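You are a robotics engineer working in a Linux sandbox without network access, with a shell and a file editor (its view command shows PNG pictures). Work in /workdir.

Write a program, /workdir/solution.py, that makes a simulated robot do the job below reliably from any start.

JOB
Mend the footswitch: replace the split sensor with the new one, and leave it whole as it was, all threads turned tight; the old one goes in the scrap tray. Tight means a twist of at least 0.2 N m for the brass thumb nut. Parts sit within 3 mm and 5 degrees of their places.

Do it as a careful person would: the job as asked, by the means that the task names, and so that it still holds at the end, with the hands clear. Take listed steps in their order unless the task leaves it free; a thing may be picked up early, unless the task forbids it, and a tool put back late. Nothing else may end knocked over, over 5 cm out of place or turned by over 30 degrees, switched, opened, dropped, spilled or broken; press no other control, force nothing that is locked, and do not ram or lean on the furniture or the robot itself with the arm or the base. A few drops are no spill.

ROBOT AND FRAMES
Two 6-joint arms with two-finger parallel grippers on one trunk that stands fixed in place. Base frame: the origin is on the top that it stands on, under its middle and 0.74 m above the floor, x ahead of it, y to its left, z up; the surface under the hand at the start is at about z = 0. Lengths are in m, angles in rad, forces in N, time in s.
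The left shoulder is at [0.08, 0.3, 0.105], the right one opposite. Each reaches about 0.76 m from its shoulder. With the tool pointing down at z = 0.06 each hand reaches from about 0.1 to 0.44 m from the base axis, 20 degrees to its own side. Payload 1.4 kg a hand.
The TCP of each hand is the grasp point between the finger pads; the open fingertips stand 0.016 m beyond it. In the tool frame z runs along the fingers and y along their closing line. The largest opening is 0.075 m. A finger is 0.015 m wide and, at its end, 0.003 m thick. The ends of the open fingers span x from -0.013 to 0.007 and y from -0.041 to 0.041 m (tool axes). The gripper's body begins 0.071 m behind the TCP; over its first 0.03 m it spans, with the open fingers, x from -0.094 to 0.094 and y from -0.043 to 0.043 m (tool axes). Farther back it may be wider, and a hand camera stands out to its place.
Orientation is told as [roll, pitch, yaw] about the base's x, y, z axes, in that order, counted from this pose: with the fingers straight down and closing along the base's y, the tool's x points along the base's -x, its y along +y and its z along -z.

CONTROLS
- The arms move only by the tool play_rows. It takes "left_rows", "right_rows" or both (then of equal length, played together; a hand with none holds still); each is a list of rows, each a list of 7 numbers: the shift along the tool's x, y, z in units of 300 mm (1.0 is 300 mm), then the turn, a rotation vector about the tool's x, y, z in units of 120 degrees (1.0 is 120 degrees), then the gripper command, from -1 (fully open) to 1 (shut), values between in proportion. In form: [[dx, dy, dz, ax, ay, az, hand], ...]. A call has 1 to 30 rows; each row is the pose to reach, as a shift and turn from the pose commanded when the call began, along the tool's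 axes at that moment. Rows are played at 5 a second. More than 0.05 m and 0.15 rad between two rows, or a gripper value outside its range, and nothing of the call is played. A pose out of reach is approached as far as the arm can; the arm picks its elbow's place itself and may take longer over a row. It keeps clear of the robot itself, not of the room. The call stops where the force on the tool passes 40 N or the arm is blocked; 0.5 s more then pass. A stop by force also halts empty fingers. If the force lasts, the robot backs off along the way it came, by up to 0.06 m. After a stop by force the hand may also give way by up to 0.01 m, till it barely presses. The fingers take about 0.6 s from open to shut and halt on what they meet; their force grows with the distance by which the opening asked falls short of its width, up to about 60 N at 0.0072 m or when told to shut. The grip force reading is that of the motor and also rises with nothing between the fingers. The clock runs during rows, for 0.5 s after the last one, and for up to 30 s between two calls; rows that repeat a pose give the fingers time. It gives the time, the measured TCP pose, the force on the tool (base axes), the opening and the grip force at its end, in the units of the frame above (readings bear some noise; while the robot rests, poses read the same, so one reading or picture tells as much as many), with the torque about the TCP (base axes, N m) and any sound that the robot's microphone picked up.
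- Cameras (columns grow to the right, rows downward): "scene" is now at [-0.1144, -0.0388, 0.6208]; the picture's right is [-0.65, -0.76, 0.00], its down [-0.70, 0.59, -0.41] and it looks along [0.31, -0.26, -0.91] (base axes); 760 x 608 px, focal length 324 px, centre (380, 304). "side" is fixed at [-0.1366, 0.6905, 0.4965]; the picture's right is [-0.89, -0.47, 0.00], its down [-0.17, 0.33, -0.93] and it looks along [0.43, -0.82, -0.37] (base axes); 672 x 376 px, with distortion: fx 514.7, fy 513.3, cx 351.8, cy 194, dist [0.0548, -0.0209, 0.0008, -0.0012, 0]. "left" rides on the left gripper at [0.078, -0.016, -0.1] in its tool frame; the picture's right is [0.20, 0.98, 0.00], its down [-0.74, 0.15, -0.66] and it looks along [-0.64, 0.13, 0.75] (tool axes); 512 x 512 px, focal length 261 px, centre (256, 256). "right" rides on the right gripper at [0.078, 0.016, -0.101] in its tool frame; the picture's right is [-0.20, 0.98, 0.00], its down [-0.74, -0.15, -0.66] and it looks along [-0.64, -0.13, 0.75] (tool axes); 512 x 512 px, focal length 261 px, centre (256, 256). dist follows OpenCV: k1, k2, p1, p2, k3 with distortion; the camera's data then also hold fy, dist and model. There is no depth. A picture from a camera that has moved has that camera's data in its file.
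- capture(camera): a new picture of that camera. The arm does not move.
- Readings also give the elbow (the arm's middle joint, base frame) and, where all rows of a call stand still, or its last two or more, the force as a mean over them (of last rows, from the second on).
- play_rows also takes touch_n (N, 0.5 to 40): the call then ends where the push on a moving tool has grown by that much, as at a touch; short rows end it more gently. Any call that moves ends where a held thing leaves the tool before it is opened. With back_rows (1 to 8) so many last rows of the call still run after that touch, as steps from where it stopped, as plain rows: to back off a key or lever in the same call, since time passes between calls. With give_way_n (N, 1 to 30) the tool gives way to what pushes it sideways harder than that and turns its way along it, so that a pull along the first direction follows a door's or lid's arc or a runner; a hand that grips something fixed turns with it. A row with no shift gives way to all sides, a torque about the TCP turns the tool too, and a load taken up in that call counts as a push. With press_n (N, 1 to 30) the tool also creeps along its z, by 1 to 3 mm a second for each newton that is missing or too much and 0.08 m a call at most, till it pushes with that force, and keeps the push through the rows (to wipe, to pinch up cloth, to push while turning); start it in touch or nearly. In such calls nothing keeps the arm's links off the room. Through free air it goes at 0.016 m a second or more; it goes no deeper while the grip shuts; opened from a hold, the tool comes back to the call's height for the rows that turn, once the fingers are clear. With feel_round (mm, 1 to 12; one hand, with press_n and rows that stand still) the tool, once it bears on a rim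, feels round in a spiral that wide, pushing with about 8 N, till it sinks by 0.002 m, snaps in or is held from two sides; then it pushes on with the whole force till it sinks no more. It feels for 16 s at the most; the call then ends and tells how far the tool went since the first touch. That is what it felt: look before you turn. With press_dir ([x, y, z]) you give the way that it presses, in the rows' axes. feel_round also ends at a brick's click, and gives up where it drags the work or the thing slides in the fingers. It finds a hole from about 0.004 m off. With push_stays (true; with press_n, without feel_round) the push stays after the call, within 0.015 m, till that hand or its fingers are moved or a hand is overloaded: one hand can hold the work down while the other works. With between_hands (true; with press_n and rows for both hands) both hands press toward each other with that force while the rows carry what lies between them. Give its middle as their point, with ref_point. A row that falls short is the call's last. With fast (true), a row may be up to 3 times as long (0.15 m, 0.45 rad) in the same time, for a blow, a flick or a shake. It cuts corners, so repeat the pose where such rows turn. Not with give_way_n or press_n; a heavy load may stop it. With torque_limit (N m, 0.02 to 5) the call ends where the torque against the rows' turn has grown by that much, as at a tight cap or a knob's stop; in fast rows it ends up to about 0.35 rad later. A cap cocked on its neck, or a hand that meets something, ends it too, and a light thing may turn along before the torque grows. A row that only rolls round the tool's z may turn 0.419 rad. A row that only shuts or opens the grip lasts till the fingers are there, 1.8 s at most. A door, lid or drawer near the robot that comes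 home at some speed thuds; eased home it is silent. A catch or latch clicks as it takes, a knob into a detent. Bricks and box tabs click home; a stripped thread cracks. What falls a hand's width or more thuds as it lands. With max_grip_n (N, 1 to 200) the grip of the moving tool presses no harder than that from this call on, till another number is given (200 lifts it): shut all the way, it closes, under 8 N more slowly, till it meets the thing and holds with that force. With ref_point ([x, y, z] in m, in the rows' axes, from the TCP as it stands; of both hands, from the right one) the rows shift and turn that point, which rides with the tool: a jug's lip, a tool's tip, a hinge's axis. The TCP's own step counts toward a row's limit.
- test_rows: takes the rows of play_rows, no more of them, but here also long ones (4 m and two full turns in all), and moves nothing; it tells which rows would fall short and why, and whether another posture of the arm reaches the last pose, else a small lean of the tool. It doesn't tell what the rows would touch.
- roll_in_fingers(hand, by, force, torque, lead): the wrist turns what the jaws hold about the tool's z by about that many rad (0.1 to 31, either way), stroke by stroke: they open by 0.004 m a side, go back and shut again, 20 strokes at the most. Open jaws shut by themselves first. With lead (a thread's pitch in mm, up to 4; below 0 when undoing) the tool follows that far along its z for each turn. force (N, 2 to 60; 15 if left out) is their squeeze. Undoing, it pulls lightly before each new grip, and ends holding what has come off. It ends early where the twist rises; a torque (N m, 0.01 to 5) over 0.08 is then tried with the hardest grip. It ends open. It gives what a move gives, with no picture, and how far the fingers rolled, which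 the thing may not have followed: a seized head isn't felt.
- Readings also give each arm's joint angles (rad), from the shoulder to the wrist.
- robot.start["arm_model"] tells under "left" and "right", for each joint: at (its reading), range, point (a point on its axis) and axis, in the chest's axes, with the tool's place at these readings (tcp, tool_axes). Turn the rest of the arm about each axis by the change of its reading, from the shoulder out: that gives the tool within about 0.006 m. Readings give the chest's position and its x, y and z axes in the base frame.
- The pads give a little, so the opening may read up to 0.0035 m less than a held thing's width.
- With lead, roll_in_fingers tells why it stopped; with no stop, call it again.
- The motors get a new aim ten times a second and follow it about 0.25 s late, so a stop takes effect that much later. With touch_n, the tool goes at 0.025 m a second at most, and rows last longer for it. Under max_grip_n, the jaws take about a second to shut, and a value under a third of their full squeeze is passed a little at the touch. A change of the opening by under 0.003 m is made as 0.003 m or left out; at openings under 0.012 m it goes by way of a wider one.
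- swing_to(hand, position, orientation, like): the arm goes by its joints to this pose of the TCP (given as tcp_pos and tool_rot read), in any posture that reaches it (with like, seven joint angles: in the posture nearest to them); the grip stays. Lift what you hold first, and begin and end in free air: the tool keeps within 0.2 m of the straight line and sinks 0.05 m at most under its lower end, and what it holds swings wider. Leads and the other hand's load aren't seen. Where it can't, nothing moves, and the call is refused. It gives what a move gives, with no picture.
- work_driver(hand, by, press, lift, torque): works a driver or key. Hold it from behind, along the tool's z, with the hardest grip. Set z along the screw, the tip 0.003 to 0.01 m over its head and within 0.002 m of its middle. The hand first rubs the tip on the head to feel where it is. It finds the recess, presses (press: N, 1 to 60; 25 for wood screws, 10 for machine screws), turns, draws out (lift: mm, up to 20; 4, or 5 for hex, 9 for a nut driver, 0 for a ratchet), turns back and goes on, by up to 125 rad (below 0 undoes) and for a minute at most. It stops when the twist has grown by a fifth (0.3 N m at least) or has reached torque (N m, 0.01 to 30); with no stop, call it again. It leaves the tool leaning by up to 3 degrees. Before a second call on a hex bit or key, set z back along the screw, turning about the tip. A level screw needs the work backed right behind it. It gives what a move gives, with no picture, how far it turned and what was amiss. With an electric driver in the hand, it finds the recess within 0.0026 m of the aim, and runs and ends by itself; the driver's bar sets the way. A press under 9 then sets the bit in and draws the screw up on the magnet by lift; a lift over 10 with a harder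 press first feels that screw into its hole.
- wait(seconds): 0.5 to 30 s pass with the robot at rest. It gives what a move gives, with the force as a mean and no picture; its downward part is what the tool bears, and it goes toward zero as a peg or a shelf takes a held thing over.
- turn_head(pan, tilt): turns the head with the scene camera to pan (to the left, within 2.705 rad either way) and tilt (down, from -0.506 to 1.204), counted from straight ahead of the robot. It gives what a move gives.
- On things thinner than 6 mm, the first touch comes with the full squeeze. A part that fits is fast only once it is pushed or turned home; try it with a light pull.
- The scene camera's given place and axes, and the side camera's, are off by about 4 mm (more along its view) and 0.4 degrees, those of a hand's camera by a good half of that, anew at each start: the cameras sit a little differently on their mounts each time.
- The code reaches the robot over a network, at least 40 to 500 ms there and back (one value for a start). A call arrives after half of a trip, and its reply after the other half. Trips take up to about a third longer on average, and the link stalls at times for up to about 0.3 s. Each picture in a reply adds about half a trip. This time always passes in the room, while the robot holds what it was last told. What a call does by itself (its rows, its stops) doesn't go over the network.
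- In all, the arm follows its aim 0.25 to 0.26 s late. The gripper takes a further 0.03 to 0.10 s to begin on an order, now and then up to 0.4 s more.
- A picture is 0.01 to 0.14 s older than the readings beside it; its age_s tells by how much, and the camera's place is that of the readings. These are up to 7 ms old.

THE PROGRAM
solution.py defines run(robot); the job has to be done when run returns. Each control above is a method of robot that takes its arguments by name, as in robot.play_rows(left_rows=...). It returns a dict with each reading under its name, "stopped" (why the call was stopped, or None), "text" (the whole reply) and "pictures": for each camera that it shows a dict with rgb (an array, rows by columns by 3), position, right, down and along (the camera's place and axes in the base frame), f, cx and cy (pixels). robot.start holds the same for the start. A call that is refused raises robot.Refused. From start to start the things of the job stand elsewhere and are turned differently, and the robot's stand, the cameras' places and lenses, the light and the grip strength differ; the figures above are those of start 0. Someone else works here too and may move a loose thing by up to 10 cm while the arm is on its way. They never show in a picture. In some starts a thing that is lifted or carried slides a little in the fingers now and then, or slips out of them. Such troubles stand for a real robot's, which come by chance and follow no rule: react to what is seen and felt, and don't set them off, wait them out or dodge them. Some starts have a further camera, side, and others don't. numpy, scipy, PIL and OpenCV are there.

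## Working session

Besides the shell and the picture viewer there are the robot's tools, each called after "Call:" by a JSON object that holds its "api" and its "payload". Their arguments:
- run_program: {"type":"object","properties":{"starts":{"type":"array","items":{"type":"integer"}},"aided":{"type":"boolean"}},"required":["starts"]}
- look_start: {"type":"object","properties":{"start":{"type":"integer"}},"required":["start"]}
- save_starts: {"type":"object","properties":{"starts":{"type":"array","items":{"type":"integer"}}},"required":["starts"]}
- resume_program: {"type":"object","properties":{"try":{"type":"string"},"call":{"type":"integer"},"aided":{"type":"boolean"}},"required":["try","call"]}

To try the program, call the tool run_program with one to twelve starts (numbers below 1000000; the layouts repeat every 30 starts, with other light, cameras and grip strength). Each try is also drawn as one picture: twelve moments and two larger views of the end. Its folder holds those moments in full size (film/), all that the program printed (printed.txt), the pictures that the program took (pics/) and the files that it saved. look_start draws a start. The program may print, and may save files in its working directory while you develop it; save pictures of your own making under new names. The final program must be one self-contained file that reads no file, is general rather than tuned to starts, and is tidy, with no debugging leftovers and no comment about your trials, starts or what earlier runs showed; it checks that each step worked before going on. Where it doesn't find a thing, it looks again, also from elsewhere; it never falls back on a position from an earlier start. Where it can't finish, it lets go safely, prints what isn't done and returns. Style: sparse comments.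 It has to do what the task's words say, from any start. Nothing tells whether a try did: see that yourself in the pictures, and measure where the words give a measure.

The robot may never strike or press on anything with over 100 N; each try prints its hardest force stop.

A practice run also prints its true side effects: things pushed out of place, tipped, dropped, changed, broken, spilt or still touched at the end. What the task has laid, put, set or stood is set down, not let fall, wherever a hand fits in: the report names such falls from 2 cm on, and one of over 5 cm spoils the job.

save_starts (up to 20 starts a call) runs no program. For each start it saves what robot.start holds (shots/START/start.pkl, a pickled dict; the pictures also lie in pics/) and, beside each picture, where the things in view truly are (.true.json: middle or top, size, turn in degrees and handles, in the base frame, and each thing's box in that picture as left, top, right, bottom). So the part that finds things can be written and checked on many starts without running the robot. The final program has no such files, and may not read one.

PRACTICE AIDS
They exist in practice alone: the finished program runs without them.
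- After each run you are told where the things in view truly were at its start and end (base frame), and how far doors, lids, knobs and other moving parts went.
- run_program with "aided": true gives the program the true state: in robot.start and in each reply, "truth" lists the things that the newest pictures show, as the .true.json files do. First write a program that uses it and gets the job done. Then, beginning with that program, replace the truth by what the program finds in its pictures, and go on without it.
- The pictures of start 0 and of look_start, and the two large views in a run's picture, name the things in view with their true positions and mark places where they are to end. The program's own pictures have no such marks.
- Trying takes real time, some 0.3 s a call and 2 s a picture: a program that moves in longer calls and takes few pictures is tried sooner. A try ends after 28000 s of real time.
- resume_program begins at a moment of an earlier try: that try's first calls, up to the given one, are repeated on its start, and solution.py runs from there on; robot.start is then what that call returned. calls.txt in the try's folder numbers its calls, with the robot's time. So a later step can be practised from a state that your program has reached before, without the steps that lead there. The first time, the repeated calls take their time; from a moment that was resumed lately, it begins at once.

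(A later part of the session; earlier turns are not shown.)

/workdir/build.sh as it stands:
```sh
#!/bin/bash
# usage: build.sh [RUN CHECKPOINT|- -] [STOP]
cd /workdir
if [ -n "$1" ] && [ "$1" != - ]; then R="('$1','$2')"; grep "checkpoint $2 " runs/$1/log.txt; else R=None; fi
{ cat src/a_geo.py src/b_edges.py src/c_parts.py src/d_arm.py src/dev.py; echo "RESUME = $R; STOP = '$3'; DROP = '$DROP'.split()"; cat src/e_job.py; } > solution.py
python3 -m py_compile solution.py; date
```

```bash
cd /workdir && cat src/d_arm.py; cat src/dev.py
```

```text
# ---------------------------------------------------------------- an arm with its camera

class Arm:
    """One arm. Poses are true ones in the mount's frame; the joints' errors are learnt by eye."""

    FRICTION = np.array([0.0055, 0.007, 0.007, 0.004, 0.005, 0.0055])
    PLAY = np.array([0.003, 0.002, 0.002, 0.003, 0.003, 0.003])

    def __init__(self, robot, hand, things):
        self.robot, self.hand, self.things, self.mount = robot, hand, things, np.eye(4)
        model = robot.start["arm_model"][hand]
        chest = np.array(robot.start["chest position"])
        self.moving = [i for i, axis in enumerate(model["axis"]) if any(axis)]
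        self.home, self.limits, self.points, self.axes = (
            np.array(model[key], float)[self.moving] for key in ("at", "range", "point", "axis"))
        self.points += chest
        self.axes /= norm(self.axes, axis=1, keepdims=True)
        self.tool = pose(Rotation.from_matrix(np.array(model["tool_axes"]).T).as_matrix(), model["tcp"] + chest)
        self.read(robot.start)
        self.aim = self.q.copy()
        self.opening, self.load, self.held = OPEN, None, None
        self.woken = self.sighted = False
        self.eye = inv(self.fk(self.q)) @ Picture(robot.start["pictures"][hand]).pose
        # Unknowns: six joint offsets, the mount's x, y and yaw, and six joints' play at present.
        self.errors = np.zeros(15)
        self.spread = np.diag(np.r_[[0.04] * 6, 0.01, 0.01, 0.03, self.PLAY] ** 2)
        self.seen_at = self.q.copy()

    def fk(self, q, jacobian=False):
        T, axes, points = np.eye(4), [], []
        for axis, point, angle in zip(self.axes, self.points, q - self.home):
            axes.append(T[:3, :3] @ axis)
            points.append(apply(T, point))
            R = rodrigues(axis * angle)
            T = T @ pose(R, point - R @ point)
        T = T @ self.tool
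        if jacobian:
            return T, np.c_[np.cross(axes, T[:3, 3] - points), axes].T
        return T

    def ik(self, T, q):
        """Joint angles near q for a pose in the base frame, or None."""
        for _ in range(40):
            now, J = self.fk(q, True)
            miss = np.r_[T[:3, 3] - now[:3, 3], untwist(pose(T[:3, :3] @ now[:3, :3].T))[3:]]
            if abs(miss).max() < 2e-6:
                return q
            step = np.linalg.solve(J.T @ J + 1e-6 * np.eye(6), J.T @ miss)
            q = q + step / max(1, abs(step).max() / 0.4)
        return None

    def read(self, reply):
        self.reply = reply
        turn = Rotation.from_euler("xyz", reply[self.hand + "_tool_rot"]).as_matrix() @ DOWN
        rough = np.array(reply[self.hand + "_joint angles"])[self.moving]
        q = self.ik(pose(turn, reply[self.hand + "_tcp_pos"]), rough)
        self.q = rough if q is None else q
        self.width = reply[self.hand + "_width"]
        return reply

    def base(self, errors=None):
        """The mount's frame in the base frame."""
        e = self.errors if errors is None else errors
        return self.mount @ level(e[6], e[7], 0, e[8])

    def where(self, q=None, errors=None):
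        e = self.errors if errors is None else errors
        return inv(self.base(e)) @ self.fk((self.q if q is None else q) + e[:6] + e[9:])

    def joints_for(self, T, margin=0.03):
        """The readings at which the tool truly is at T, or None if it is out of reach."""
        T = self.base() @ T
        out = self.outward(T[:3, 3] - 0.044 * T[:3, 0])
        azimuth = np.arctan2(out[1], out[0])
        roll = wrap(heading(T) - azimuth) * np.sign(self.axes[5, 2])
        q = self.ik(T, np.array([azimuth * self.axes[0, 2], 0.3, 1.6, 1.2, 1.57, roll]))
        if q is None:
            return None
        q = q - self.errors[:6] - self.errors[9:]
        return q if (q > self.limits[:, 0] + margin).all() and (q < self.limits[:, 1] - margin).all() else None

    def play(self, path, widths=None, **options):
        """Commands these joint angles, one row for each, with one opening or one for each row."""
        widths = np.broadcast_to(self.opening if widths is None else widths, len(path))
        origin = inv(self.fk(self.aim))
        steps = [untwist(origin @ self.fk(q)) for q in path]
        rows = [np.r_[s[:3] / 0.3, s[3:] / np.radians(120), 1 - 2 * w / OPEN].tolist() for s, w in zip(steps, widths)]
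        reply = self.read(self.robot.play_rows(**{self.hand + "_rows": rows}, **options))
        self.aim, self.opening = path[-1].copy(), widths[-1]
        halted = reply["stopped"] or any("out of reach" in key for key in reply)
        note("play", self, len(rows), options)  # dev
        if halted:
            self.restart()
        if self.load and not self.grips():
            raise Mishap("the %s slipped out" % self.load.name)
        if halted:
            raise Mishap("the %s arm was stopped" % self.hand)

    def restart(self):
        """After a stop the commanded pose is unknown, so the arm is told to be where it is."""
        self.aim = self.q.copy()
        with contextlib.suppress(self.robot.Refused):
            self.read(self.robot.swing_to(
                hand=self.hand, position=self.reply[self.hand + "_tcp_pos"],
                orientation=self.reply[self.hand + "_tool_rot"], like=self.reply[self.hand + "_joint angles"]))
            note("play", self, 0, "restart")  # dev

    def against_friction(self, path, insist=False):
        """Leads each joint by its friction in the way that it last has to go; with insist, by its lag if that is more."""
        led, at, way = [], self.q, np.zeros(6)
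        for q in path:
            moves = abs(q - at) > 0.0015
            way, at = np.where(moves, np.sign(q - at), way), np.where(moves, q, at)
            led.append(q + way * np.clip(insist * way * (self.aim - self.q), self.FRICTION, 0.02))
        return led

    def move(self, T, opening=None, pace=0.03, insist=False):
        """Moves to the true pose T by at most pace a row, in a straight line unless that passes the arm's foot."""
        goal = self.joints_for(T, margin=-0.06)
        if goal is None:
            raise Mishap("a pose is out of the %s arm's reach" % self.hand)
        a, b = self.fk(self.aim), self.fk(goal)
        turn = (goal - self.aim)[[0, 5]] @ np.sign(self.axes[[0, 5], 2])
        turn += wrap(heading(b) - heading(a) - turn)
        tilt = untwist(inv(level(0, 0, 0, turn) @ a) @ b)[3:]
        count = int(np.ceil(max(1, norm(b[:3, 3] - a[:3, 3]) / pace, (abs(turn) + norm(tilt)) / 0.12)))
        nearest = min(norm(self.outward(a[:3, 3])), norm(self.outward(b[:3, 3])), 0.18)
        path, q = [], self.aim
        for s in np.arange(1, count + 1) / count:
            R = rodrigues([0, 0, s * turn]) @ a[:3, :3] @ rodrigues(s * tilt)
            point = a[:3, 3] + s * (b[:3, 3] - a[:3, 3])
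            point[:2] += self.outward(point) * max(0, nearest / norm(self.outward(point)) - 1)
            q = self.ik(pose(R, point), q)
            if q is None:
                path = np.linspace(self.aim, goal, 2 * count + 1)[1:]
                break
            q = np.clip(q, self.limits[:, 0] + 0.01, self.limits[:, 1] - 0.01)
            path.append(q)
        path = self.against_friction(path, insist)
        for k in range(0, len(path), 28):
            self.play(path[k:k + 28], opening)

    def travel(self, T, opening=None):
        """Goes to T over whatever stands on the mount, and higher if a load swings out far beyond it."""
        now = self.where()
        turn = abs(wrap(heading(now) - heading(T)))
        if apart(now, T) > 0.008 or turn > 0.15:
            height = 0.078
            if self.load:
                height = CARRY + now[2, 3] - apply(now @ self.held, self.load.ends)[:, 2].min()
                swings = turn > 1.7 and max(now[0, 3], T[0, 3]) + self.load.size[1] > 0.15
                if swings and all(self.joints_for(raised(end, 0.125)) is not None for end in (now, T)):
                    height = 0.125
            self.rise(height)
            if T[2, 3] < height - 0.003:
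                self.move(raised(T, height), opening)
        self.move(T, opening, pace=0.03 if apart(self.where(), T) > 0.008 else 0.015)

    def hover(self, T, opening=None):
        """Goes to T, over the mount, and makes sure of it by a look."""
        for _ in range(3):
            self.travel(T, opening)
            picture = self.look()
            if picture.mounted and apart(self.where(), T) < 0.008:
                return picture
        raise Mishap("the %s hand has lost sight of the footswitch" % self.hand)

    def rise(self, height=0.08):
        now = self.where()
        if now[2, 3] < height - 0.003:
            self.move(raised(now, height), pace=0.012)

    def outward(self, point):
        """The level way from the arm's foot to a point of the base frame."""
        return point[:2] - self.points[0, :2]

    def bearing(self, x, y):
        """The direction from the arm's foot to a place."""
        out = self.outward(apply(self.base(), [x, y, 0]))
        return np.arctan2(out[1], out[0]) - heading(self.base())

    def reaches(self, T):
        """Whether the hand gets to T, and over it, and keeps clear of the arm's foot."""
        tool = self.base() @ T
        out = self.outward(tool[:3, 3])
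        turn = abs(wrap(heading(tool) - np.arctan2(out[1], out[0])))
        if norm(out) < 0.128 + 0.016 * turn or norm(self.outward((tool @ self.eye)[:3, 3])) < 0.096:
            return False
        return all(self.joints_for(raised(T, z), margin=0.06) is not None for z in (T[2, 3], 0.08))

    def rest_pose(self, radius=0.22):
        """The hand drawn in towards its shoulder, on the side away from the other arm."""
        x, y, _ = self.points[0]
        azimuth = np.sign(y) * 0.3
        return inv(self.base()) @ downward(x + radius * np.cos(azimuth), y + radius * np.sin(azimuth), 0.125, azimuth)

    def yaw_range(self, y):
        """How far the hand can be turned either way over the stud at y."""
        middle, ends = self.bearing(0, y), []
        for way in (-1, 1):
            turn = 1.0
            while turn < 2.2 and self.joints_for(downward(0, y, 0.055, middle + way * (turn + 0.05)), 0.05) is not None:
                turn += 0.05
            ends.append(middle + way * turn)
        return ends

    def arc(self, y, z0, z1, yaw0, yaw1, rate=0.42):
        """Joint angles that turn the hand about the stud at y, easing in and out."""
        count = int(np.ceil(abs(yaw1 - yaw0) / rate)) + 1
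        steps = np.minimum(1, np.minimum(np.arange(count) + 1, count - np.arange(count)) / 2)
        path = [self.joints_for(downward(0, y, z0 + s * (z1 - z0), yaw0 + s * (yaw1 - yaw0)), margin=0.02)
                for s in np.cumsum(steps) / steps.sum()]
        if any(q is None for q in path):
            raise Mishap("the %s hand cannot turn there" % self.hand)
        return path

    def way_back(self, y, z, yaw0, yaw1):
        """Joint angles that turn the open hand back round a nut, hopping over the bar."""
        high = z + 0.0035
        return self.arc(y, z, high, yaw0, yaw0) + self.arc(y, high, high, yaw0, yaw1) + self.arc(y, high, z, yaw1, yaw1)

    def stroke(self, y, z0, z1, yaw0, yaw1, squeeze, back=True, rate=0.42):
        """Grips a nut and turns it; with back, lets go and turns the hand back."""
        path = self.arc(y, z0, z1, yaw0, yaw1, rate)
        count = len(path)
        path = self.against_friction(path + (self.way_back(y, z1, yaw1, yaw0) if back else []))
        path = [self.aim] + path[:count] + [path[count - 1]] * 2 * back + path[count:]
        self.play(path, [squeeze if k <= count + 1 else CLEAR for k in range(len(path))], fast=True)
        if apart(self.where(), shift(0, y)) > 0.007 or (back and abs(self.twist()) > 0.35):
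            raise Mishap("the %s hand caught on something" % self.hand)

    def twist(self):
        return self.reply[self.hand + "_ft_torque"][2]

    def pull(self):
        return -self.reply[self.hand + "_wrist_force"][2]

    def grip(self, opening):
        self.play([self.aim], opening)

    def grips(self):
        return self.reply[self.hand + "_gripper_force"] > 4 and self.width > self.opening + 0.0007

    def spans(self, part):
        return abs(self.width + 0.0015 - part.width) < 0.0028

    def take(self, part, T):
        """Notes that the shut fingers hold a part that lay at T."""
        if not (self.grips() and self.spans(part)):
            raise Mishap("the fingers missed the %s" % part.name)
        picture = self.look()
        lay = inv(self.where() @ inv(part.hold)) @ T
        held = inv(part.hold) @ twist([0, lay[1, 3], lay[2, 3], np.arctan2(-lay[1, 2], lay[2, 2]), 0, 0])
        self.load, self.held = part, inv(self.where()) @ aligned(self.where() @ held, self.things[part])
        return self.see_load(picture, (0.001, 0.002, 0.0003, 0.003, 0.003, 0) if part.round else
                             (0.001, 0.002, 0.001, 0.01, 0.01, 0.01))

    def see_load(self, picture, loose=(0.0005, 0.001, 0.0001, 0.001, 0.001, 0.002)):
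        """Measures how the part lies in the fingers, and gives its pose. While it is carried it may have slid."""
        part, tool = self.load, self.where()
        T, share = refine(picture, tool @ self.held, loose, part.stages(5, 3, 2, 2))
        if T[2, 3] > CARRY - 0.006:
            slid, better = refine(picture, tool @ self.held, (0.001, 0.003 if part.round else 0.005, 0.004, 0.04, 0.01, 0.01),
                                  part.stages(14, 9, 5, 3, 2, 2))
            if better > share + 0.15:
                T, share = slid, better
        if share > 0.35:
            self.held = inv(tool) @ T
        note("  held", inv(part.hold @ self.held), round(share, 2), tool @ self.held)  # dev
        return tool @ self.held

    def let_go(self):
        """Opens the fingers and gives the place of what they held."""
        part, T = self.load, self.where() @ self.held
        self.load = None
        self.grip(max(part.width, self.width) + 0.013)
        return T

    def snap(self):
        picture = Picture(self.robot.capture(camera=self.hand)["pictures"][self.hand])
        to_camera = inv(self.eye)
        picture.pose = self.where() @ self.eye
        picture.cover(to_camera, HAND_BODY)
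        for side in (1, -1):
            corners = finger_outline(self.width, side)
            picture.cover(to_camera, corners[:5])
            root = corners[5] + [0, 0.02 * side, -0.03]
            picture.cover(to_camera, [corners[0], corners[4], corners[5], root, root - [0, 0.035 * side, 0]])
        return picture

    def calibrate_eye(self):
        """Finds the camera's true place on the hand from the outline of the open fingers."""
        picture = Picture(self.robot.capture(camera=self.hand)["pictures"][self.hand])
        outlines = [Edges(finger_outline(self.width, side)[::-side], "dark", 3, step=0.002, closed=False)
                    for side in (1, -1)]
        x, _, good, seen = fit(picture, lambda x: inv(self.eye @ twist(x)), np.diag(np.repeat([0.003, 0.003], 3) ** 2),
                               [(outlines, reach) for reach in (14, 9, 5, 3, 2, 2)])
        note("eye", x, good, seen)  # dev
        if good > 0.5 * seen:
            self.eye = self.eye @ twist(x)
        return good > 0.5 * seen

    def learn(self, picture, stages, T=np.eye(4), loose=(0,) * 6, moved=None):
        """Corrects the arm's errors by a part that lies within loose of T. Gives the part's pose, or None.

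        moved is the mount's rough pose, if it is not where it was thought to be.
        """
        start = np.zeros(21)
        if moved is not None:
            start[6:9] = *moved[:2, 3], heading(moved)
        turned = abs(self.q - self.seen_at)
        drift = np.r_[[0.004 * norm(turned)] * 6, [0.0002 + norm(start[6:8]) + 0.2 * abs(start[8])] * 3,
                      self.PLAY * (0.3 + np.minimum(1, turned / 0.006))]
        drift[8] *= 4
        spread = block_diag(self.spread + np.diag(drift ** 2), np.diag(np.maximum(loose, 1e-6) ** 2))

        def place(x):
            return inv(self.where(errors=self.errors + x[:15]) @ self.eye) @ T @ twist(x[15:])

        # Few edges tell the place along the mount, so the fit is begun from three.
        fits = [fit(picture, place, spread, stages, start + along * np.eye(21)[7]) for along in (0, 0.006, -0.006)]
        x, spread, good, seen = max(fits, key=lambda f: f[2] - 0.3 * f[0] @ np.linalg.solve(spread, f[0]))
        note("sight", self, x[:15], good, seen)  # dev
        across = sum(picture.matches(place(x), edges.only(abs(edges.along[:, 0]) > 0.9)) for edges in stages[-1][0])
        if good < max(40, 0.4 * seen) or (moved is not None and (good < 0.55 * seen or across < 12)):
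            return None
        self.errors += x[:15]
        self.spread, self.seen_at = spread[:15, :15], self.q.copy()
        picture.pose = self.where() @ self.eye
        return T @ twist(x[15:])

    def solids(self, but=None):
        """The parts of the job as boxes, where they are thought to be."""
        places = {**self.things, self.load: self.where() @ self.held} if self.load else self.things
        return [(T, box) for part, T in places.items() if T is not None and part not in (but, TRAY) for box in part.boxes]

    def look(self):
        """Takes a picture and, where it shows the mount, corrects the arm's errors by it."""
        picture = self.snap()
        hidden = picture.hidden.copy()
        if self.load:
            picture.cover(inv(self.eye) @ self.held, self.load.corners, 3)

        def sight(*reaches, moved=None):
            eye = apply(inv(shift() if moved is None else moved), picture.pose[:3, 3])
            patch, label, plate, box = (edges.only(edges.clearance(eye, self.solids()) > 0.0015)
                                        for edges in (LABEL_PATCH, *MOUNT.edges))
            stages = [([patch, box][:1 + (reach <= 10)], reach) for reach in reaches]
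            stages += [([label, box], 6)] + [([label, plate, box], reach) for reach in (3, 2, 2)]
            return self.learn(picture, stages, moved=moved) is not None

        if norm(self.q - self.seen_at) > 0.5:
            picture.mounted = self.sighted and (sight(16, 10) or sight() or sight(40, 25, 15, 10))
        else:
            picture.mounted = self.sighted and (sight() or sight(16, 10) or sight(40, 25, 15, 10))
        if not picture.mounted:
            T, share = spot(picture, BARE_MOUNT, (0, 0, 0), 0.13, np.radians(np.arange(-44, 45, 4)))
            picture.mounted = share > 0.25 and sight(40, 25, 15, 10, moved=T)
        self.sighted |= picture.mounted
        picture.hidden = hidden
        keep(self, picture)  # dev
        return picture

import pickle, os
np.set_printoptions(precision=2, suppress=True, linewidth=200)
KEPT = []
import builtins
_log = open('log.txt', 'w')
def print(*a):
    builtins.print(*a, file=_log, flush=True)
    if str(a[0]).startswith(('MISHAP', 'Stopped', 'The hands')): builtins.print(*a)
def fmt(T):
    e = Rotation.from_matrix(T[:3, :3] @ (DOWN if T[2, 2] < 0 else np.eye(3))).as_euler('xyz')
    return '[%.1f %.1f %.1f|%.1f %.1f %.1f]' % (*(T[:3, 3] * 1000), *np.degrees(e))
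def note(kind, *a):
    if kind == 'MISHAP':
        import traceback; print('MISHAP', *a); print(traceback.format_exc()[-500:])
    elif kind == 'play':
        s = a[0]; r = s.reply
        print('  %.0fs play' % r['time'], s.hand[0], a[1], a[2] or '', fmt(s.where()), 'aim-q', ((s.aim - s.q) * 1000).round(), 'w%.1f' % (s.width * 1000), 'F', r[s.hand + '_wrist_force'], 'M', r[s.hand + '_ft_torque'][2], 'G', r[s.hand + '_gripper_force'], r['stopped'] or '', extra(r))
    elif kind == 'sight':
        s = a[0]; print('  sight', fmt(s.where(errors=s.errors + a[1])), 'was', fmt(s.where()), a[2:])
    else:
        print(kind, *[fmt(x) if isinstance(x, np.ndarray) and x.shape == (4, 4) else x * 1000 if isinstance(x, np.ndarray) else x for x in a])
def extra(r):
    return [l for l in r['text'].split('\n') if not l.startswith(('time', 'left_', 'right_', 'chest', 'head pan', 'left joints allow', 'right joints allow'))] or ''
def keep(arm, picture):
    n = len(KEPT); KEPT.append(n)
    os.makedirs('k', exist_ok=True)
    pickle.dump(dict(rgb=picture.rgb.astype(np.uint8), pose=picture.pose, eye=arm.eye, q=arm.q, width=arm.width, errors=arm.errors.copy(), hand=arm.hand, time=arm.reply['time'], mounted=picture.mounted, hidden=picture.hidden, f=picture.f, truth=getattr(arm.robot, 'last_truth', None), base=arm.base(), at={p.name: T for p, T in arm.things.items()}, held=arm.held, load=arm.load and arm.load.name), open('k%03d.pkl' % n, 'wb'))
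    print('  pic', n, truths(arm))
def truths(arm):
    out = []
    for t in getattr(arm.robot, 'last_truth', []):
        if t['name'] in ('sensor', 'split sensor', 'red pressure bar', 'brass thumb nut', 'sensor mount') and (t['foot_top_z'][1] > 0.05 or t['tilt']):
            out.append('%s %s yaw %s tilt %s z %s' % (t['name'], t['centre'], t['yaw'], t['tilt'], t['foot_top_z']))
    return '; '.join(out)
def truth(robot, reply, name):
    return [t for t in reply['truth'] if t['name'] == name]

class Counting:
    def __init__(self, robot, n=0):
        self._r, self.n = robot, n
    def __getattr__(self, name):
        a = getattr(self._r, name)
        if not callable(a) or name == 'Refused':
            return a
        def f(**k):
            self.n += 1
            r = a(**k)
            if 'truth' in r: self.last_truth = r['truth']
            return r
        return f
import time as _time
_T0 = _time.time()
SHORT = dict(zip(["find the footswitch", "take off the left nut", "take off the right nut", "take off the bar", "scrap the split sensor", "fit the new sensor", "put back the bar", "put back and tighten the left nut", "put back and tighten the right nut"], "survey undo0 undo1 baroff scrap new baron nut0 nut1".split()))
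def checkpoint(job, name):
    name = SHORT.get(name, name)
    arms = [{k: v for k, v in a.__dict__.items() if k not in ('robot', 'things')} for a in job.arms]
    for a in arms: a['load'] = a['load'] and a['load'].name
    for a in arms: a['reply'] = {k: v for k, v in a['reply'].items() if k != 'pictures'}
    pickle.dump(({p.name: T for p, T in job.at.items()}, job.head, arms, job.robot.n), open('cp_%s.pkl' % name, 'wb'))
    print('=== checkpoint', name, 'call', job.robot.n, 'sim', max(a['reply']['time'] for a in arms), 'real %.0f' % (_time.time() - _T0))
    return name == STOP
def restore(robot, path):
    at, head, arms, n = pickle.load(open(path, 'rb'))
    parts = {p.name: p for p in (*NUTS, BAR, NEW, OLD, TRAY)}
    job = Job.__new__(Job); job.robot = Counting(robot, n); job.arms = []; job.head = head; job.snags = 0; job.axis = dict.fromkeys((*NUTS, BAR, NEW, OLD, TRAY), UP)
    job.at = {parts[k]: T for k, T in at.items()}
    for a in arms:
        arm = Arm.__new__(Arm); arm.__dict__.update(a); arm.robot = job.robot; arm.things = job.at; arm.load = parts.get(a['load']); job.arms.append(arm)
    job.arm = job.arms[0]
    return job
def dev_begin(job, robot, steps):
    if RESUME:
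        return restore(robot, '/workdir/runs/%s/cp_%s.pkl' % RESUME), steps[[SHORT[s[0]] for s in steps].index(RESUME[1]) + 1:]
    return Job(Counting(robot)), steps
DROP = ()
_play, _dropped, _rng, _step = Arm.play, set(), np.random.default_rng(), [0]
def _dropping(self, path, widths=None, **options):
    if self.load and any(d in self.load.name for d in DROP) and not options and (self.load.name, _step[0]) not in _dropped:
        a, b = self.where() @ self.held, self.where(path[-1]) @ self.held
        if min(a[2, 3], b[2, 3]) > 0.04 and apart(a, b) > 0.02:
            _dropped.add((self.load.name, _step[0]))
            near = [k for k in range(len(path)) if abs((self.where(path[k]) @ self.held)[1, 3]) < 0.22] or [0]
            k = int(_rng.choice(near)); path = path[:k + 2]
            widths = [self.opening] * k + [self.load.width + 0.008] * (len(path) - k)
            print('DROP', self.load.name, fmt(self.where(path[k]) @ self.held))
    return _play(self, path, widths, **options)
Arm.play = _dropping
_checkpoint = checkpoint
def checkpoint(job, name):
    _step[0] += 1
    return _checkpoint(job, name)
```

```bash
cd /workdir && cat src/a_geo.py src/b_edges.py src/c_parts.py
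```

```text
import contextlib
import copy
import itertools

import cv2
import numpy as np
from scipy.linalg import block_diag
from scipy.ndimage import gaussian_filter1d, map_coordinates
from scipy.spatial.transform import Rotation

inv = np.linalg.inv
norm = np.linalg.norm
DOWN = np.diag([-1.0, 1.0, -1.0])
UP = np.array([0.0, 0.0, 1.0])
CORNERS = np.array(list(itertools.product((-1, 1), (-1, 1), (0, 1))))


class Trouble(Exception):
    """A step could not be done."""


class Mishap(Trouble):
    """A step went wrong, but can be begun again."""


# ---------------------------------------------------------------- poses

def pose(turn=None, at=(0, 0, 0)):
    T = np.eye(4)
    if turn is not None:
        T[:3, :3] = turn
    T[:3, 3] = at
    return T


def shift(x=0.0, y=0.0, z=0.0):
    return pose(None, (x, y, z))


def rodrigues(vector):
    return cv2.Rodrigues(np.array(vector, float))[0]


def level(x, y, z, yaw=0.0):
    return pose(rodrigues([0, 0, yaw]), (x, y, z))


def downward(x, y, z, yaw=0.0):
    return level(x, y, z, yaw) @ pose(DOWN)


def twist(x):
    return pose(rodrigues(x[3:]), x[:3])


def untwist(T):
    return np.r_[T[:3, 3], Rotation.from_matrix(T[:3, :3]).as_rotvec()]


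def apply(T, points):
    return np.asarray(points) @ T[:3, :3].T + T[:3, 3]


def heading(T):
    """Yaw of an upright part or of a tool that points down."""
    return np.arctan2(-T[0, 1], T[1, 1])


def wrap(angle, period=2 * np.pi):
    return (angle + period / 2) % period - period / 2


def aligned(T, other):
    """T, turned end for end if that brings its heading nearer to the other's."""
    return T @ level(0, 0, 0, np.pi * (abs(wrap(heading(T) - heading(other))) > np.pi / 2))


def lean(T):
    return np.arccos(min(1.0, abs(T[2, 2])))


def flattened(T, z):
    return level(T[0, 3], T[1, 3], z, heading(T))


def raised(T, z):
    return shift(z=z - T[2, 3]) @ T


def apart(A, B):
    return norm(A[:2, 3] - B[:2, 3])


def gap(solids, points):
    """How far points lie outside of boxes, each given by the pose of its foot, half its width and length, and its height."""
    return np.min([(abs(apply(inv(T), points) - (0, 0, height / 2)) - (x, y, height / 2)).max(-1)
                   for T, (x, y, height) in solids], axis=0)


# ---------------------------------------------------------------- pictures

def ramp(value, low, high):
    return np.clip((value - low) / (high - low), 0, 1)


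def brown(r, g, b):
    """Tells what is a little redder than the wood around it."""
    wood = (r > 1.6 * b) & (r < 1.7 * g) & (g < 2.2 * b)
    if not wood.any():
        return 0 * r
    red, yellow = (ratio / np.median(ratio[wood]) for ratio in (r / g, g / b))
    return ramp(red, 1.01, 1.04) * ramp(red, 1.25, 1.15) * ramp(yellow, 1.1, 1.04) * ramp(yellow, 0.8, 0.87)


COLOURS = {
    "brown": brown,
    "blue": lambda r, g, b: ramp(b / r, 1.1, 1.5) * ramp(b / g, 1.05, 1.2),
    "red": lambda r, g, b: ramp(r / g, 1.7, 2.6) * ramp(g / b, 0.75, 0.95),
    "yellow": lambda r, g, b: ramp(g / b, 1.9, 2.7) * ramp(g / r, 0.45, 0.6),
    "green": lambda r, g, b: ramp(g / r, 0.86, 0.96) * ramp(g / np.sqrt(r * b), 1.13, 1.22) * ramp(g / b, 1.15, 1.3)}


class Picture:
    """A camera picture with the colour channels in which the parts' edges show."""

    def __init__(self, data):
        self.f = data["f"]
        self.centre = np.array([data["cx"], data["cy"]]) - 0.5
        axes = np.array([data["right"], data["down"], data["along"]]).T
        self.pose = pose(Rotation.from_matrix(axes).as_matrix(), data["position"])
        self.rgb = np.asarray(data["rgb"], np.float32)
        self.size = np.array(self.rgb.shape[1::-1])
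        self.hidden = np.zeros(self.rgb.shape[:2], np.uint8)
        r, g, b = self.planes = cv2.split(self.rgb)
        total = r + g + b + 20
        blue = ((b - r) / total > 0.1).astype(np.uint8)
        patch = cv2.morphologyEx(blue, cv2.MORPH_CLOSE, np.ones((13, 13), np.uint8))
        self.channel = {
            "blue": b - r, "patch": cv2.GaussianBlur(patch * np.float32(100), (0, 0), 1),
            "bluish": 300 * (b - r) / total, "reddish": 300 * (r - g) / total, "greenish": 300 * (g - r) / total,
            "yellowish": 300 * (g - b) / total, "light": total / 3, "dark": -self.rgb.max(2)}

    def project(self, T, points):
        v = apply(T, points)
        return v[..., :2] / np.maximum(v[..., 2:], 1e-3) * self.f + self.centre

    def sample(self, image, u):
        return map_coordinates(image, [u[..., 1], u[..., 0]], order=1, mode="nearest")

    def shows(self, u):
        inside = ((u > 3) & (u < self.size - 4)).all(-1)
        return inside & (self.sample(self.hidden, u) == 0)

    def hull(self, T, points):
        return cv2.convexHull(np.clip(self.project(T, points), -2000, 2000).astype(np.int32))

    def cover(self, T, points, margin=5):
        """Marks the outline of these points as hidden."""
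        if apply(T, points)[:, 2].min() < 0.01:
            return
        hull = self.hull(T, points)
        cv2.fillPoly(self.hidden, [hull], 255)
        cv2.polylines(self.hidden, [hull], True, 255, margin)

    def top_view(self, points, colour):
        """How much each of these places shows of a colour, and whether it is in view."""
        u = self.project(inv(self.pose), points)
        r, g, b = (self.sample(image, u) + 5 for image in self.planes)
        seen = self.shows(u)
        return COLOURS[colour](r, g, b) * seen, seen

    def find_edges(self, T, edges, reach):
        """Looks across each point of an outline for its edge: model points, pixels, normals."""
        points, along, reach = edges.points, edges.along, reach * edges.span
        if edges.side:
            sight = inv(T)[:3, 3] - points
            facing = ((sight * np.cross(along, edges.up)).sum(1) * edges.side > 0) & (sight @ edges.up > 0)
            points, along = points[facing], along[facing]
        u = self.project(T, points)
        seen = self.shows(u)
        points, u = points[seen], u[seen]
        t = self.project(T, points + 1e-4 * along[seen]) - u
        t /= norm(t, axis=1, keepdims=True) + 1e-12
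        n = np.c_[-t[:, 1], t[:, 0]]
        s = np.arange(-reach - 3, reach + 3.01, 0.5)
        grid = u[:, None] + s[None, :, None] * n[:, None]

        def fall(image):
            profile = sum(self.sample(image, grid + k * t[:, None]) for k in (-1, 0, 1)) / 3
            return -2 * gaussian_filter1d(profile, 1.4, axis=1, order=1)

        rows = np.arange(len(u))
        slope = change = norm([fall(image) for image in self.planes], axis=0)
        if edges.channel != "any":
            slope = fall(self.channel[edges.channel])
        best = np.argmax(slope[:, 6:-6] * (1 - 0.3 * (s[6:-6] / reach) ** 2), 1) + 6
        strong = (slope[rows, best] > edges.contrast) & (slope[rows, best] >= np.maximum(slope[rows, best - 1], slope[rows, best + 1]))
        if edges.channel.endswith("ish"):
            # Blur shifts the edge of a colour ratio towards its darker side.
            slope = change
            best = np.argmax(change * (abs(s - s[best, None]) <= 2) * (1 - 0.1 * (s - s[best, None]) ** 2), 1)
        a, b, c = (slope[rows, best + k] for k in (-1, 0, 1))
        offset = s[best] + 0.5 * np.clip(0.5 * (a - c) / np.minimum(a - 2 * b + c, -1e-6), -1, 1)
        found = u + offset[:, None] * n
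        good = strong & self.shows(found)
        return points[good], found[good], n[good], len(u)

    def matches(self, T, edges):
        """How many points of an outline lie on an edge."""
        points, pixels, normals, _ = self.find_edges(T, edges, 2)
        return (abs(((self.project(T, points) - pixels) * normals).sum(1)) < 0.7).sum()


class Edges:
    """Points on an outline that has more of a colour channel to its left than to its right.

    With side 1 only the stretch that faces the camera counts, with -1 the one turned away.
    An edge that cannot be mistaken is looked for span times as far as others.
    """

    def __init__(self, corners, channel, contrast=5, side=0, step=0.003, closed=True, span=1, up=UP):
        corners = np.array(corners, float)
        points, along = [], []
        for a, b in zip(corners, np.roll(corners, -1, 0) if closed else corners[1:]):
            count = max(1, round(norm((b - a) / step)))
            points += [a + (b - a) * (k + 0.5) / count for k in range(count)]
            along += [(b - a) / norm(b - a)] * count
        self.points, self.along = np.array(points), np.array(along)
        self.channel, self.contrast, self.side, self.span, self.up = channel, contrast, side, span, up

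    def clearance(self, eye, solids, begin=0.0, end=0.7):
        """How far the line from each point to the eye keeps off these solids, between two shares of its length."""
        rays = self.points[:, None] + (eye - self.points)[:, None] * np.linspace(begin, end, 60)[:, None]
        return gap(solids, rays).min(1)

    def only(self, chosen):
        part = copy.copy(self)
        part.points, part.along = self.points[chosen], self.along[chosen]
        return part


def rectangle(x0, x1, y0, y1, z):
    return [(x0, y0, z), (x1, y0, z), (x1, y1, z), (x0, y1, z)]


def circle(radius, z, count=40, x=0.0, y=0.0):
    a = np.arange(count) * 2 * np.pi / count
    radius /= np.cos(np.pi / count)
    return np.c_[x + radius * np.cos(a), y + radius * np.sin(a), np.full(count, z)]


def silhouette(outline, height, channel, contrast=8, **options):
    """The edges of an upright solid on this outline: its top's far ones and its foot's near ones."""
    return [Edges(np.add(outline, (0, 0, height)), channel, contrast, side=-1, **options),
            Edges(outline, channel, contrast, side=1, **options)]


def box_outline(sizes, eye, channel, step):
    """The edges that bound a solid of such boxes as seen from eye, however it lies."""
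    faces, solids = [], [(shift(), size) for size in sizes]
    for size, turn in itertools.product(sizes, ((0, 0, 0), (1, 0, 0), (2, 0, 0), (-1, 0, 0), (0, 1, 0), (0, -1, 0))):
        R, half = rodrigues(np.multiply(turn, np.pi / 2)), np.multiply(size, (1, 1, 0.5))
        x, y, z = abs(half @ R)
        edges = Edges(rectangle(-x, x, -y, y, z) @ R.T + half * UP, channel, 8, side=-1, step=step, up=R @ UP)
        faces.append(edges.only(edges.clearance(eye, solids, -0.25, 0.25) > -0.0003))
    return faces


def fit(picture, place, spread, stages, start=None):
    """Fits outlines to a picture.

    place(x) is the part's pose in the camera for the unknowns x, whose prior covariance is spread;
    stages lists (outlines, reach in pixels). Gives x, its covariance, and how many points
    lie on an edge and how many were in view.
    """
    prior = inv(spread)
    x = np.zeros(len(prior)) if start is None else np.array(start, float)
    for outlines, reach in stages:
        found = [picture.find_edges(place(x), edges, reach) for edges in outlines]
        points, pixels, normals = (np.concatenate([f[k] for f in found]) for k in range(3))
        scale = max(0.4, reach / 4)

        def miss(x):
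            return ((picture.project(place(x), points) - pixels) * normals).sum(1)

        r = miss(x)
        J = np.array([(miss(x + 1e-5 * d) - r) / 1e-5 for d in np.eye(len(x))]).T
        for k in range(5):
            weight = 1 / (1 + (r / (scale * (3 if k == 0 else 1))) ** 2) ** 2 / (2 * scale) ** 2
            information = J.T @ (J * weight[:, None]) + prior
            x = x - np.linalg.solve(information, J.T @ (weight * r) + prior @ x)
            r = miss(x)
    return x, inv(information), int((abs(r) < 0.7).sum()), sum(f[3] for f in found)


def refine(picture, T, loose, stages):
    """A part's pose, fitted from T, which is off by about loose along and about its axes."""
    view = inv(picture.pose) @ T
    x, _, good, seen = fit(picture, lambda x: view @ twist(x), np.diag(np.maximum(loose, 1e-6) ** 2), stages)
    note("  refine", T @ twist(x), good, seen)  # dev
    return T @ twist(x), good / max(seen, 12)


def spot(picture, part, around, radius, yaws=None):
    """Where a part's colours fit best within radius of a place: its pose, and about the share of it that shows."""
    cell = 0.002 if radius < 0.2 else 0.004 if part.size[1] > 0.09 else 0.003
    half = int((max(part.size[:2]) + 0.025) / cell)
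    count = int(radius / cell) + half
    x, y = np.meshgrid(*[np.arange(-count, count + 1) * cell] * 2, indexing="ij")
    near = (np.hypot(x, y) <= radius) * (1 - np.minimum(np.hypot(x, y), 0.1))
    kx, ky = (v[count - half:count + half + 1, count - half:count + half + 1] for v in (x, y))
    maps = []
    for colour, (_, _, z), _ in part.patches:
        points = np.stack([x, y, np.full_like(x, z)], -1) + around
        shown, seen = picture.top_view(points, colour)
        maps.append(np.float32([shown, seen | (part is OLD)]))
    best, found = 0, None
    for yaw in part.yaws if yaws is None else yaws:
        u, v = kx * np.cos(yaw) + ky * np.sin(yaw), ky * np.cos(yaw) - kx * np.sin(yaw)
        score, area = 0, 0
        for (shown, seen), (_, middle, sizes) in zip(maps, part.patches):
            if len(sizes) == 1:
                outside = np.hypot(u, v) - sizes[0]
            else:
                outside = np.maximum(abs(u - middle[0]) - sizes[0], abs(v - middle[1]) - sizes[1])
            inside = ramp(outside, cell / 2, -cell / 2)
            around_it = ramp(outside, 0.005, 0.014) * (outside < 0.022)
            weight = 1.2 * inside + 0.3 * ramp(outside, 0.012, -0.004) - 0.5 * around_it
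            score = score + cv2.filter2D(shown, -1, weight) - cv2.filter2D(seen, -1, 0.5 * inside)
            area += inside.sum()
        k = np.unravel_index(np.argmax(score * near), score.shape)
        if score[k] / area > best:
            best, found = score[k] / area, level(x[k] + around[0], y[k] + around[1], around[2], yaw)
    note("  spot", part.name, found, round(best, 2))  # dev
    return found, best


# ---------------------------------------------------------------- the parts, in their own frames

class Part:
    """A part with its origin under its middle and its length along y.

    size is half its width, half its length and its height; a patch is a colour, a middle and half sizes.
    The hand takes it with the TCP at grasp and its camera towards y; there the part is width wide,
    and the fingers are told to shut to squeeze.
    """

    def __init__(self, name, size, patches, edges=(), rough=None, boxes=None, grasp=(0, 0, 0), width=0, squeeze=0,
                 turn=np.pi):
        self.name, self.size, self.patches, self.width, self.squeeze = name, size, patches, width, squeeze
        self.boxes = boxes or [size]
        self.edges, self.rough = list(edges), list(edges if rough is None else rough)
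        self.hold = downward(*grasp, -np.pi / 2)
        self.round = not turn
        self.offsets = (0,) if self.round else [y - grasp[1] for y in (grasp[1], 0.025, -0.025, 0.045, -0.045)]
        self.yaws = [0.0] if self.round else np.arange(0, turn, np.radians(4))
        self.corners = CORNERS * size
        self.ends = np.array([(0, size[1], 0), (0, -size[1], 0)]) * (not self.round)
        self.line = np.linspace(*self.ends, 50)

    def stages(self, *reaches):
        return [(self.rough if reach > 3 else self.edges, reach) for reach in reaches]


STUDS = (0.097, -0.097)
PLATE_TOP, SEAT, CRADLE_TOP, BAR_REST, NUT_REST, NUT_FREE, STUD_TOP = 0.0102, 0.011, 0.019, 0.027, 0.032, 0.0385, 0.043
TRAY_FLOOR, CARRY, PITCH = 0.004, 0.048, 0.001
OPEN, CLEAR, HARD = 0.075, 0.038, 0.0185
UPRIGHT, ROCK, ROLL_BAR, ROLL_SIDE, ROLL_FLAT = 0.88, 0.68, 0.65, 0.85, 1.12
NUT_GRASP, THREAD_END, HEIGHT_DOUBT, TIGHT = 0.02, 0.038, 0.0015, 0.36

LABEL = rectangle(-0.0509, -0.025, -0.1199, 0.1199, 0.0115)
MOUNT = Part(
    "mount", (0.055, 0.13, 0.04),
    [("blue", (-0.038, 0, 0.0115), (0.013, 0.12)), ("red", (0, 0, 0.033), (0.013, 0.112))],
    edges=[Edges(LABEL, "blue", 6, step=(0.0015, 0.003, 1)),
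           Edges(rectangle(-0.0549, 0.0549, -0.1299, 0.1299, PLATE_TOP), "bluish", 3, side=-1),
           Edges(rectangle(0.0322, 0.0498, -0.0139, 0.0139, 0.0201), "light", 5, step=(0.0012, 0.002, 1))],
    turn=2 * np.pi)
BARE_MOUNT = Part("mount", MOUNT.size, MOUNT.patches[:1])
LABEL_PATCH = Edges(LABEL, "patch", 10)

NUT_TOP = [Edges(circle(0.00335, 0.014, 16), "dark", 2), Edges(circle(0.0125, 0.014), "dark", 3, side=1)]
NUTS = [Part(
    name, (0.0132, 0.0132, 0.014), [("yellow", (0, 0, 0.009), (0.0132,))],
    edges=NUT_TOP + silhouette(circle(0.013, 0.0016), 0.0124, "any", 6),
    rough=NUT_TOP + silhouette(circle(0.013, 0.0016), 0.0124, "yellowish", 3),
    grasp=(0, 0, NUT_GRASP), width=0.0264, squeeze=0.0232, turn=0) for name in ("left nut", "right nut")]
STUDS_OF = dict(zip(NUTS, STUDS))

# A nut that lies on its head shows its domed underside.
FLIP = pose(np.diag([1, -1, -1]), (0, 0, 0.014))
DOME = [Edges(circle(0.0036, 0.014, 16), "dark", 2), Edges(circle(0.0134, 0.0107), "light", 2, side=1)]
UPTURNED = Part("nut", NUTS[0].size, NUTS[0].patches, edges=DOME + silhouette(circle(0.0134, 0.001), 0.0097, "any", 6),
                rough=DOME + silhouette(circle(0.0134, 0.001), 0.0097, "yellowish", 3))

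BAR = Part(
    "bar", (0.013, 0.112, 0.019), [("red", (0, 0, 0.005), (0.013, 0.112))],
    edges=silhouette(rectangle(-0.0129, 0.0129, -0.1119, 0.1119, 0), 0.005, "reddish")
    + [edges for y in STUDS for edges in silhouette(circle(0.0039, 0, 20, y=y)[::-1], 0.005, "reddish", 5)],
    boxes=[(0.013, 0.112, 0.005), (0.006, 0.05, 0.019)], grasp=(0, 0.028, 0.0255), width=0.012, squeeze=0.005)

NEW = Part(
    "new sensor", (0.01, 0.075, 0.016), [("blue", (0, 0, 0.012), (0.01, 0.0665))],
    edges=[edges for s in (1, -1) for edges in (
        Edges([(0.01 * s, -0.064 * s, 0.016), (0.01 * s, 0.064 * s, 0.016)], "bluish", 8, side=-1, closed=False),
        Edges([(0.009 * s, 0.0665 * s, 0.016), (-0.009 * s, 0.0665 * s, 0.016)], "blue", 6, step=0.001, closed=False, span=2))],
    grasp=(0, 0, 0.0195), width=0.02, squeeze=0.015)

OLD = Part(
    "split sensor", (0.01, 0.075, 0.016), [("green", (0, y, 0.015), (0.01, 0.0035)) for y in (0.07, -0.07)],
    edges=[Edges(rectangle(-0.01, 0.01, y - 0.0035, y + 0.0035, 0.016), "greenish", 3, step=0.001) for y in (0.07, -0.07)],
    grasp=(0, 0, 0.0195), width=0.02, squeeze=0.015)

OLD_BODY = Part("split sensor", OLD.size, [("brown", (0, 0, 0.014), (0.011, 0.066))])

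TRAY = Part("tray", (0.05, 0.1, 0.028), [("yellow", (0, 0, 0.024), (0.05, 0.1))])
TRAY_WALLS = [wall for s in (1, -1) for wall in ((shift(0.05 * s), (0.001, 0.1, 0.028)), (shift(0, 0.1 * s), (0.05, 0.001, 0.028)))]

CRADLE = (shift(), (0.0145, 0.105, CRADLE_TOP))
# The mount's plate, junction box and studs.
FIXTURES = [(shift(), (0.055, 0.13, 0.0115)), (shift(0.041), (0.009, 0.014, 0.02)),
            *[(shift(0, y), (0.003, 0.003, STUD_TOP)) for y in STUDS]]
# Farther out than the strip before the mount, other things may stand.
BEYOND = [(shift(0.46), (0.3, 0.6, 0.1)), (shift(0.4, -0.3), (0.3, 0.31, 0.1))]

FINGER = np.array([(-0.0571, 0.0028, -0.04), (-0.0095, 0, 0.0139), (0.0047, 0, 0.0157),
                   (0.0047, 0.003, 0.0157), (0.0045, 0.0079, -0.0109), (0.0046, 0.0184, -0.036)])
JAWS = [(x, y, 0.014) for x in (-0.014, -0.007, 0, 0.007) for y in np.linspace(-0.024, 0.024, 13)]
HAND = [(x, y * (0.06 if x < 0.015 else 0.04), -0.068) for x in np.linspace(-0.09, 0.094, 24) for y in np.linspace(-1, 1, 13)]
HAND += itertools.product((-0.04, 0.04), (-0.04, 0.04), (-0.12, -0.16, -0.2))
HAND_BODY = [(x, y, z) for x in (-0.085, 0.012) for y in (-0.06, 0.06) for z in (-0.066, -0.1)]


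def fit_fallen(picture, part, T):
    """A part's pose, fitted from a guess T at how it has fallen, and a score for the fit."""
    if part.round:
        model, turn = (part, np.eye(4)) if apply(inv(T), picture.pose[:3, 3])[2] > 0.007 else (UPTURNED, FLIP)
        T, share = refine(picture, T @ turn, (0.004, 0.004, 0.004, 0.25, 0.25, 0.03), model.stages(12, 8, 5, 3, 2, 2))
        return T @ turn, share
    channel, step = ("reddish", 0.003) if part is BAR else ("any", (0.001, 0.004, 0.001))
    for reaches in ((12, 8, 5, 3), (3, 2, 2)):
        edges = box_outline(part.boxes, apply(inv(T), picture.pose[:3, 3]), channel, step)
        T, share = refine(picture, T, (0.003, 0.005, 0.004, 0.05, 0.2, 0.03), [(edges, reach) for reach in reaches])
    return T, red_within(picture, T) * (share > 0.3 and T[2, 2] > -0.62) if part is BAR else share


def gold_side(picture, T):
    """Where the new sensor at T shows its gold bands: up, up and to one side, or down if not at all."""
    bands = [[(x, end * y, 0.016) for y in np.arange(0.064, 0.078, 0.002) for end in (1, -1)] for x in (0.0055, -0.0055)]
    right, left = picture.top_view(apply(T, bands), "yellow")[0].sum(1) > 1
    note("  gold", picture.top_view(apply(T, bands), "yellow")[0].sum(1) / 1000)  # dev
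    return T[:3, 0] * (int(right) - int(left)) + UP * (1 if right or left else -1)


def red_within(picture, T):
    """By how many pixels red outweighs other colours within the outline of the bar at T."""
    inside = np.zeros_like(picture.hidden)
    for box in BAR.boxes:
        cv2.fillPoly(inside, [picture.hull(inv(picture.pose) @ T, CORNERS * box)], 1)
    return (COLOURS["red"](*(plane[inside > picture.hidden] + 5 for plane in picture.planes)) - 0.5).sum()


def threaded(T):
    """Whether the bar at T lies in line with the studs and so low that both must be in its holes."""
    x, _, z = apply(T, BAR.ends).T
    return abs(x).max() < 0.004 and abs(T[1, 3]) < 0.02 and T[2, 3] > CRADLE_TOP and z.max() < BAR_REST + 0.004


def rocked(T, z, angle):
    """The hand with its fingertips at the height z of a nut at T, leaning about their closing line."""
    return T @ pose(rodrigues([angle, 0, 0]), (0, 0, z)) @ downward(0, 0, 0, -np.pi / 2) @ shift(0.0025, 0, -0.015)


def finger_outline(width, side):
    return (FINGER + [0, width / 2, 0]) * [1, side, 1]


def finger_points(width):
    return np.array([(x, side * (width / 2 + y), 0.016 - back)
                     for back in np.arange(0, 0.046, 0.005) for side in (1, -1) for y in (0, 0.003 + 0.22 * back)
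                     for x in np.linspace(-0.008 - 0.88 * back, 0.005, 6)])
```

```bash
cd /workdir && DROP="nut" ./build.sh - - && grep -n "^RESUME" solution.py
```

```text
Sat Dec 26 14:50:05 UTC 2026
939:RESUME = None; STOP = ''; DROP = 'nut'.split()
```

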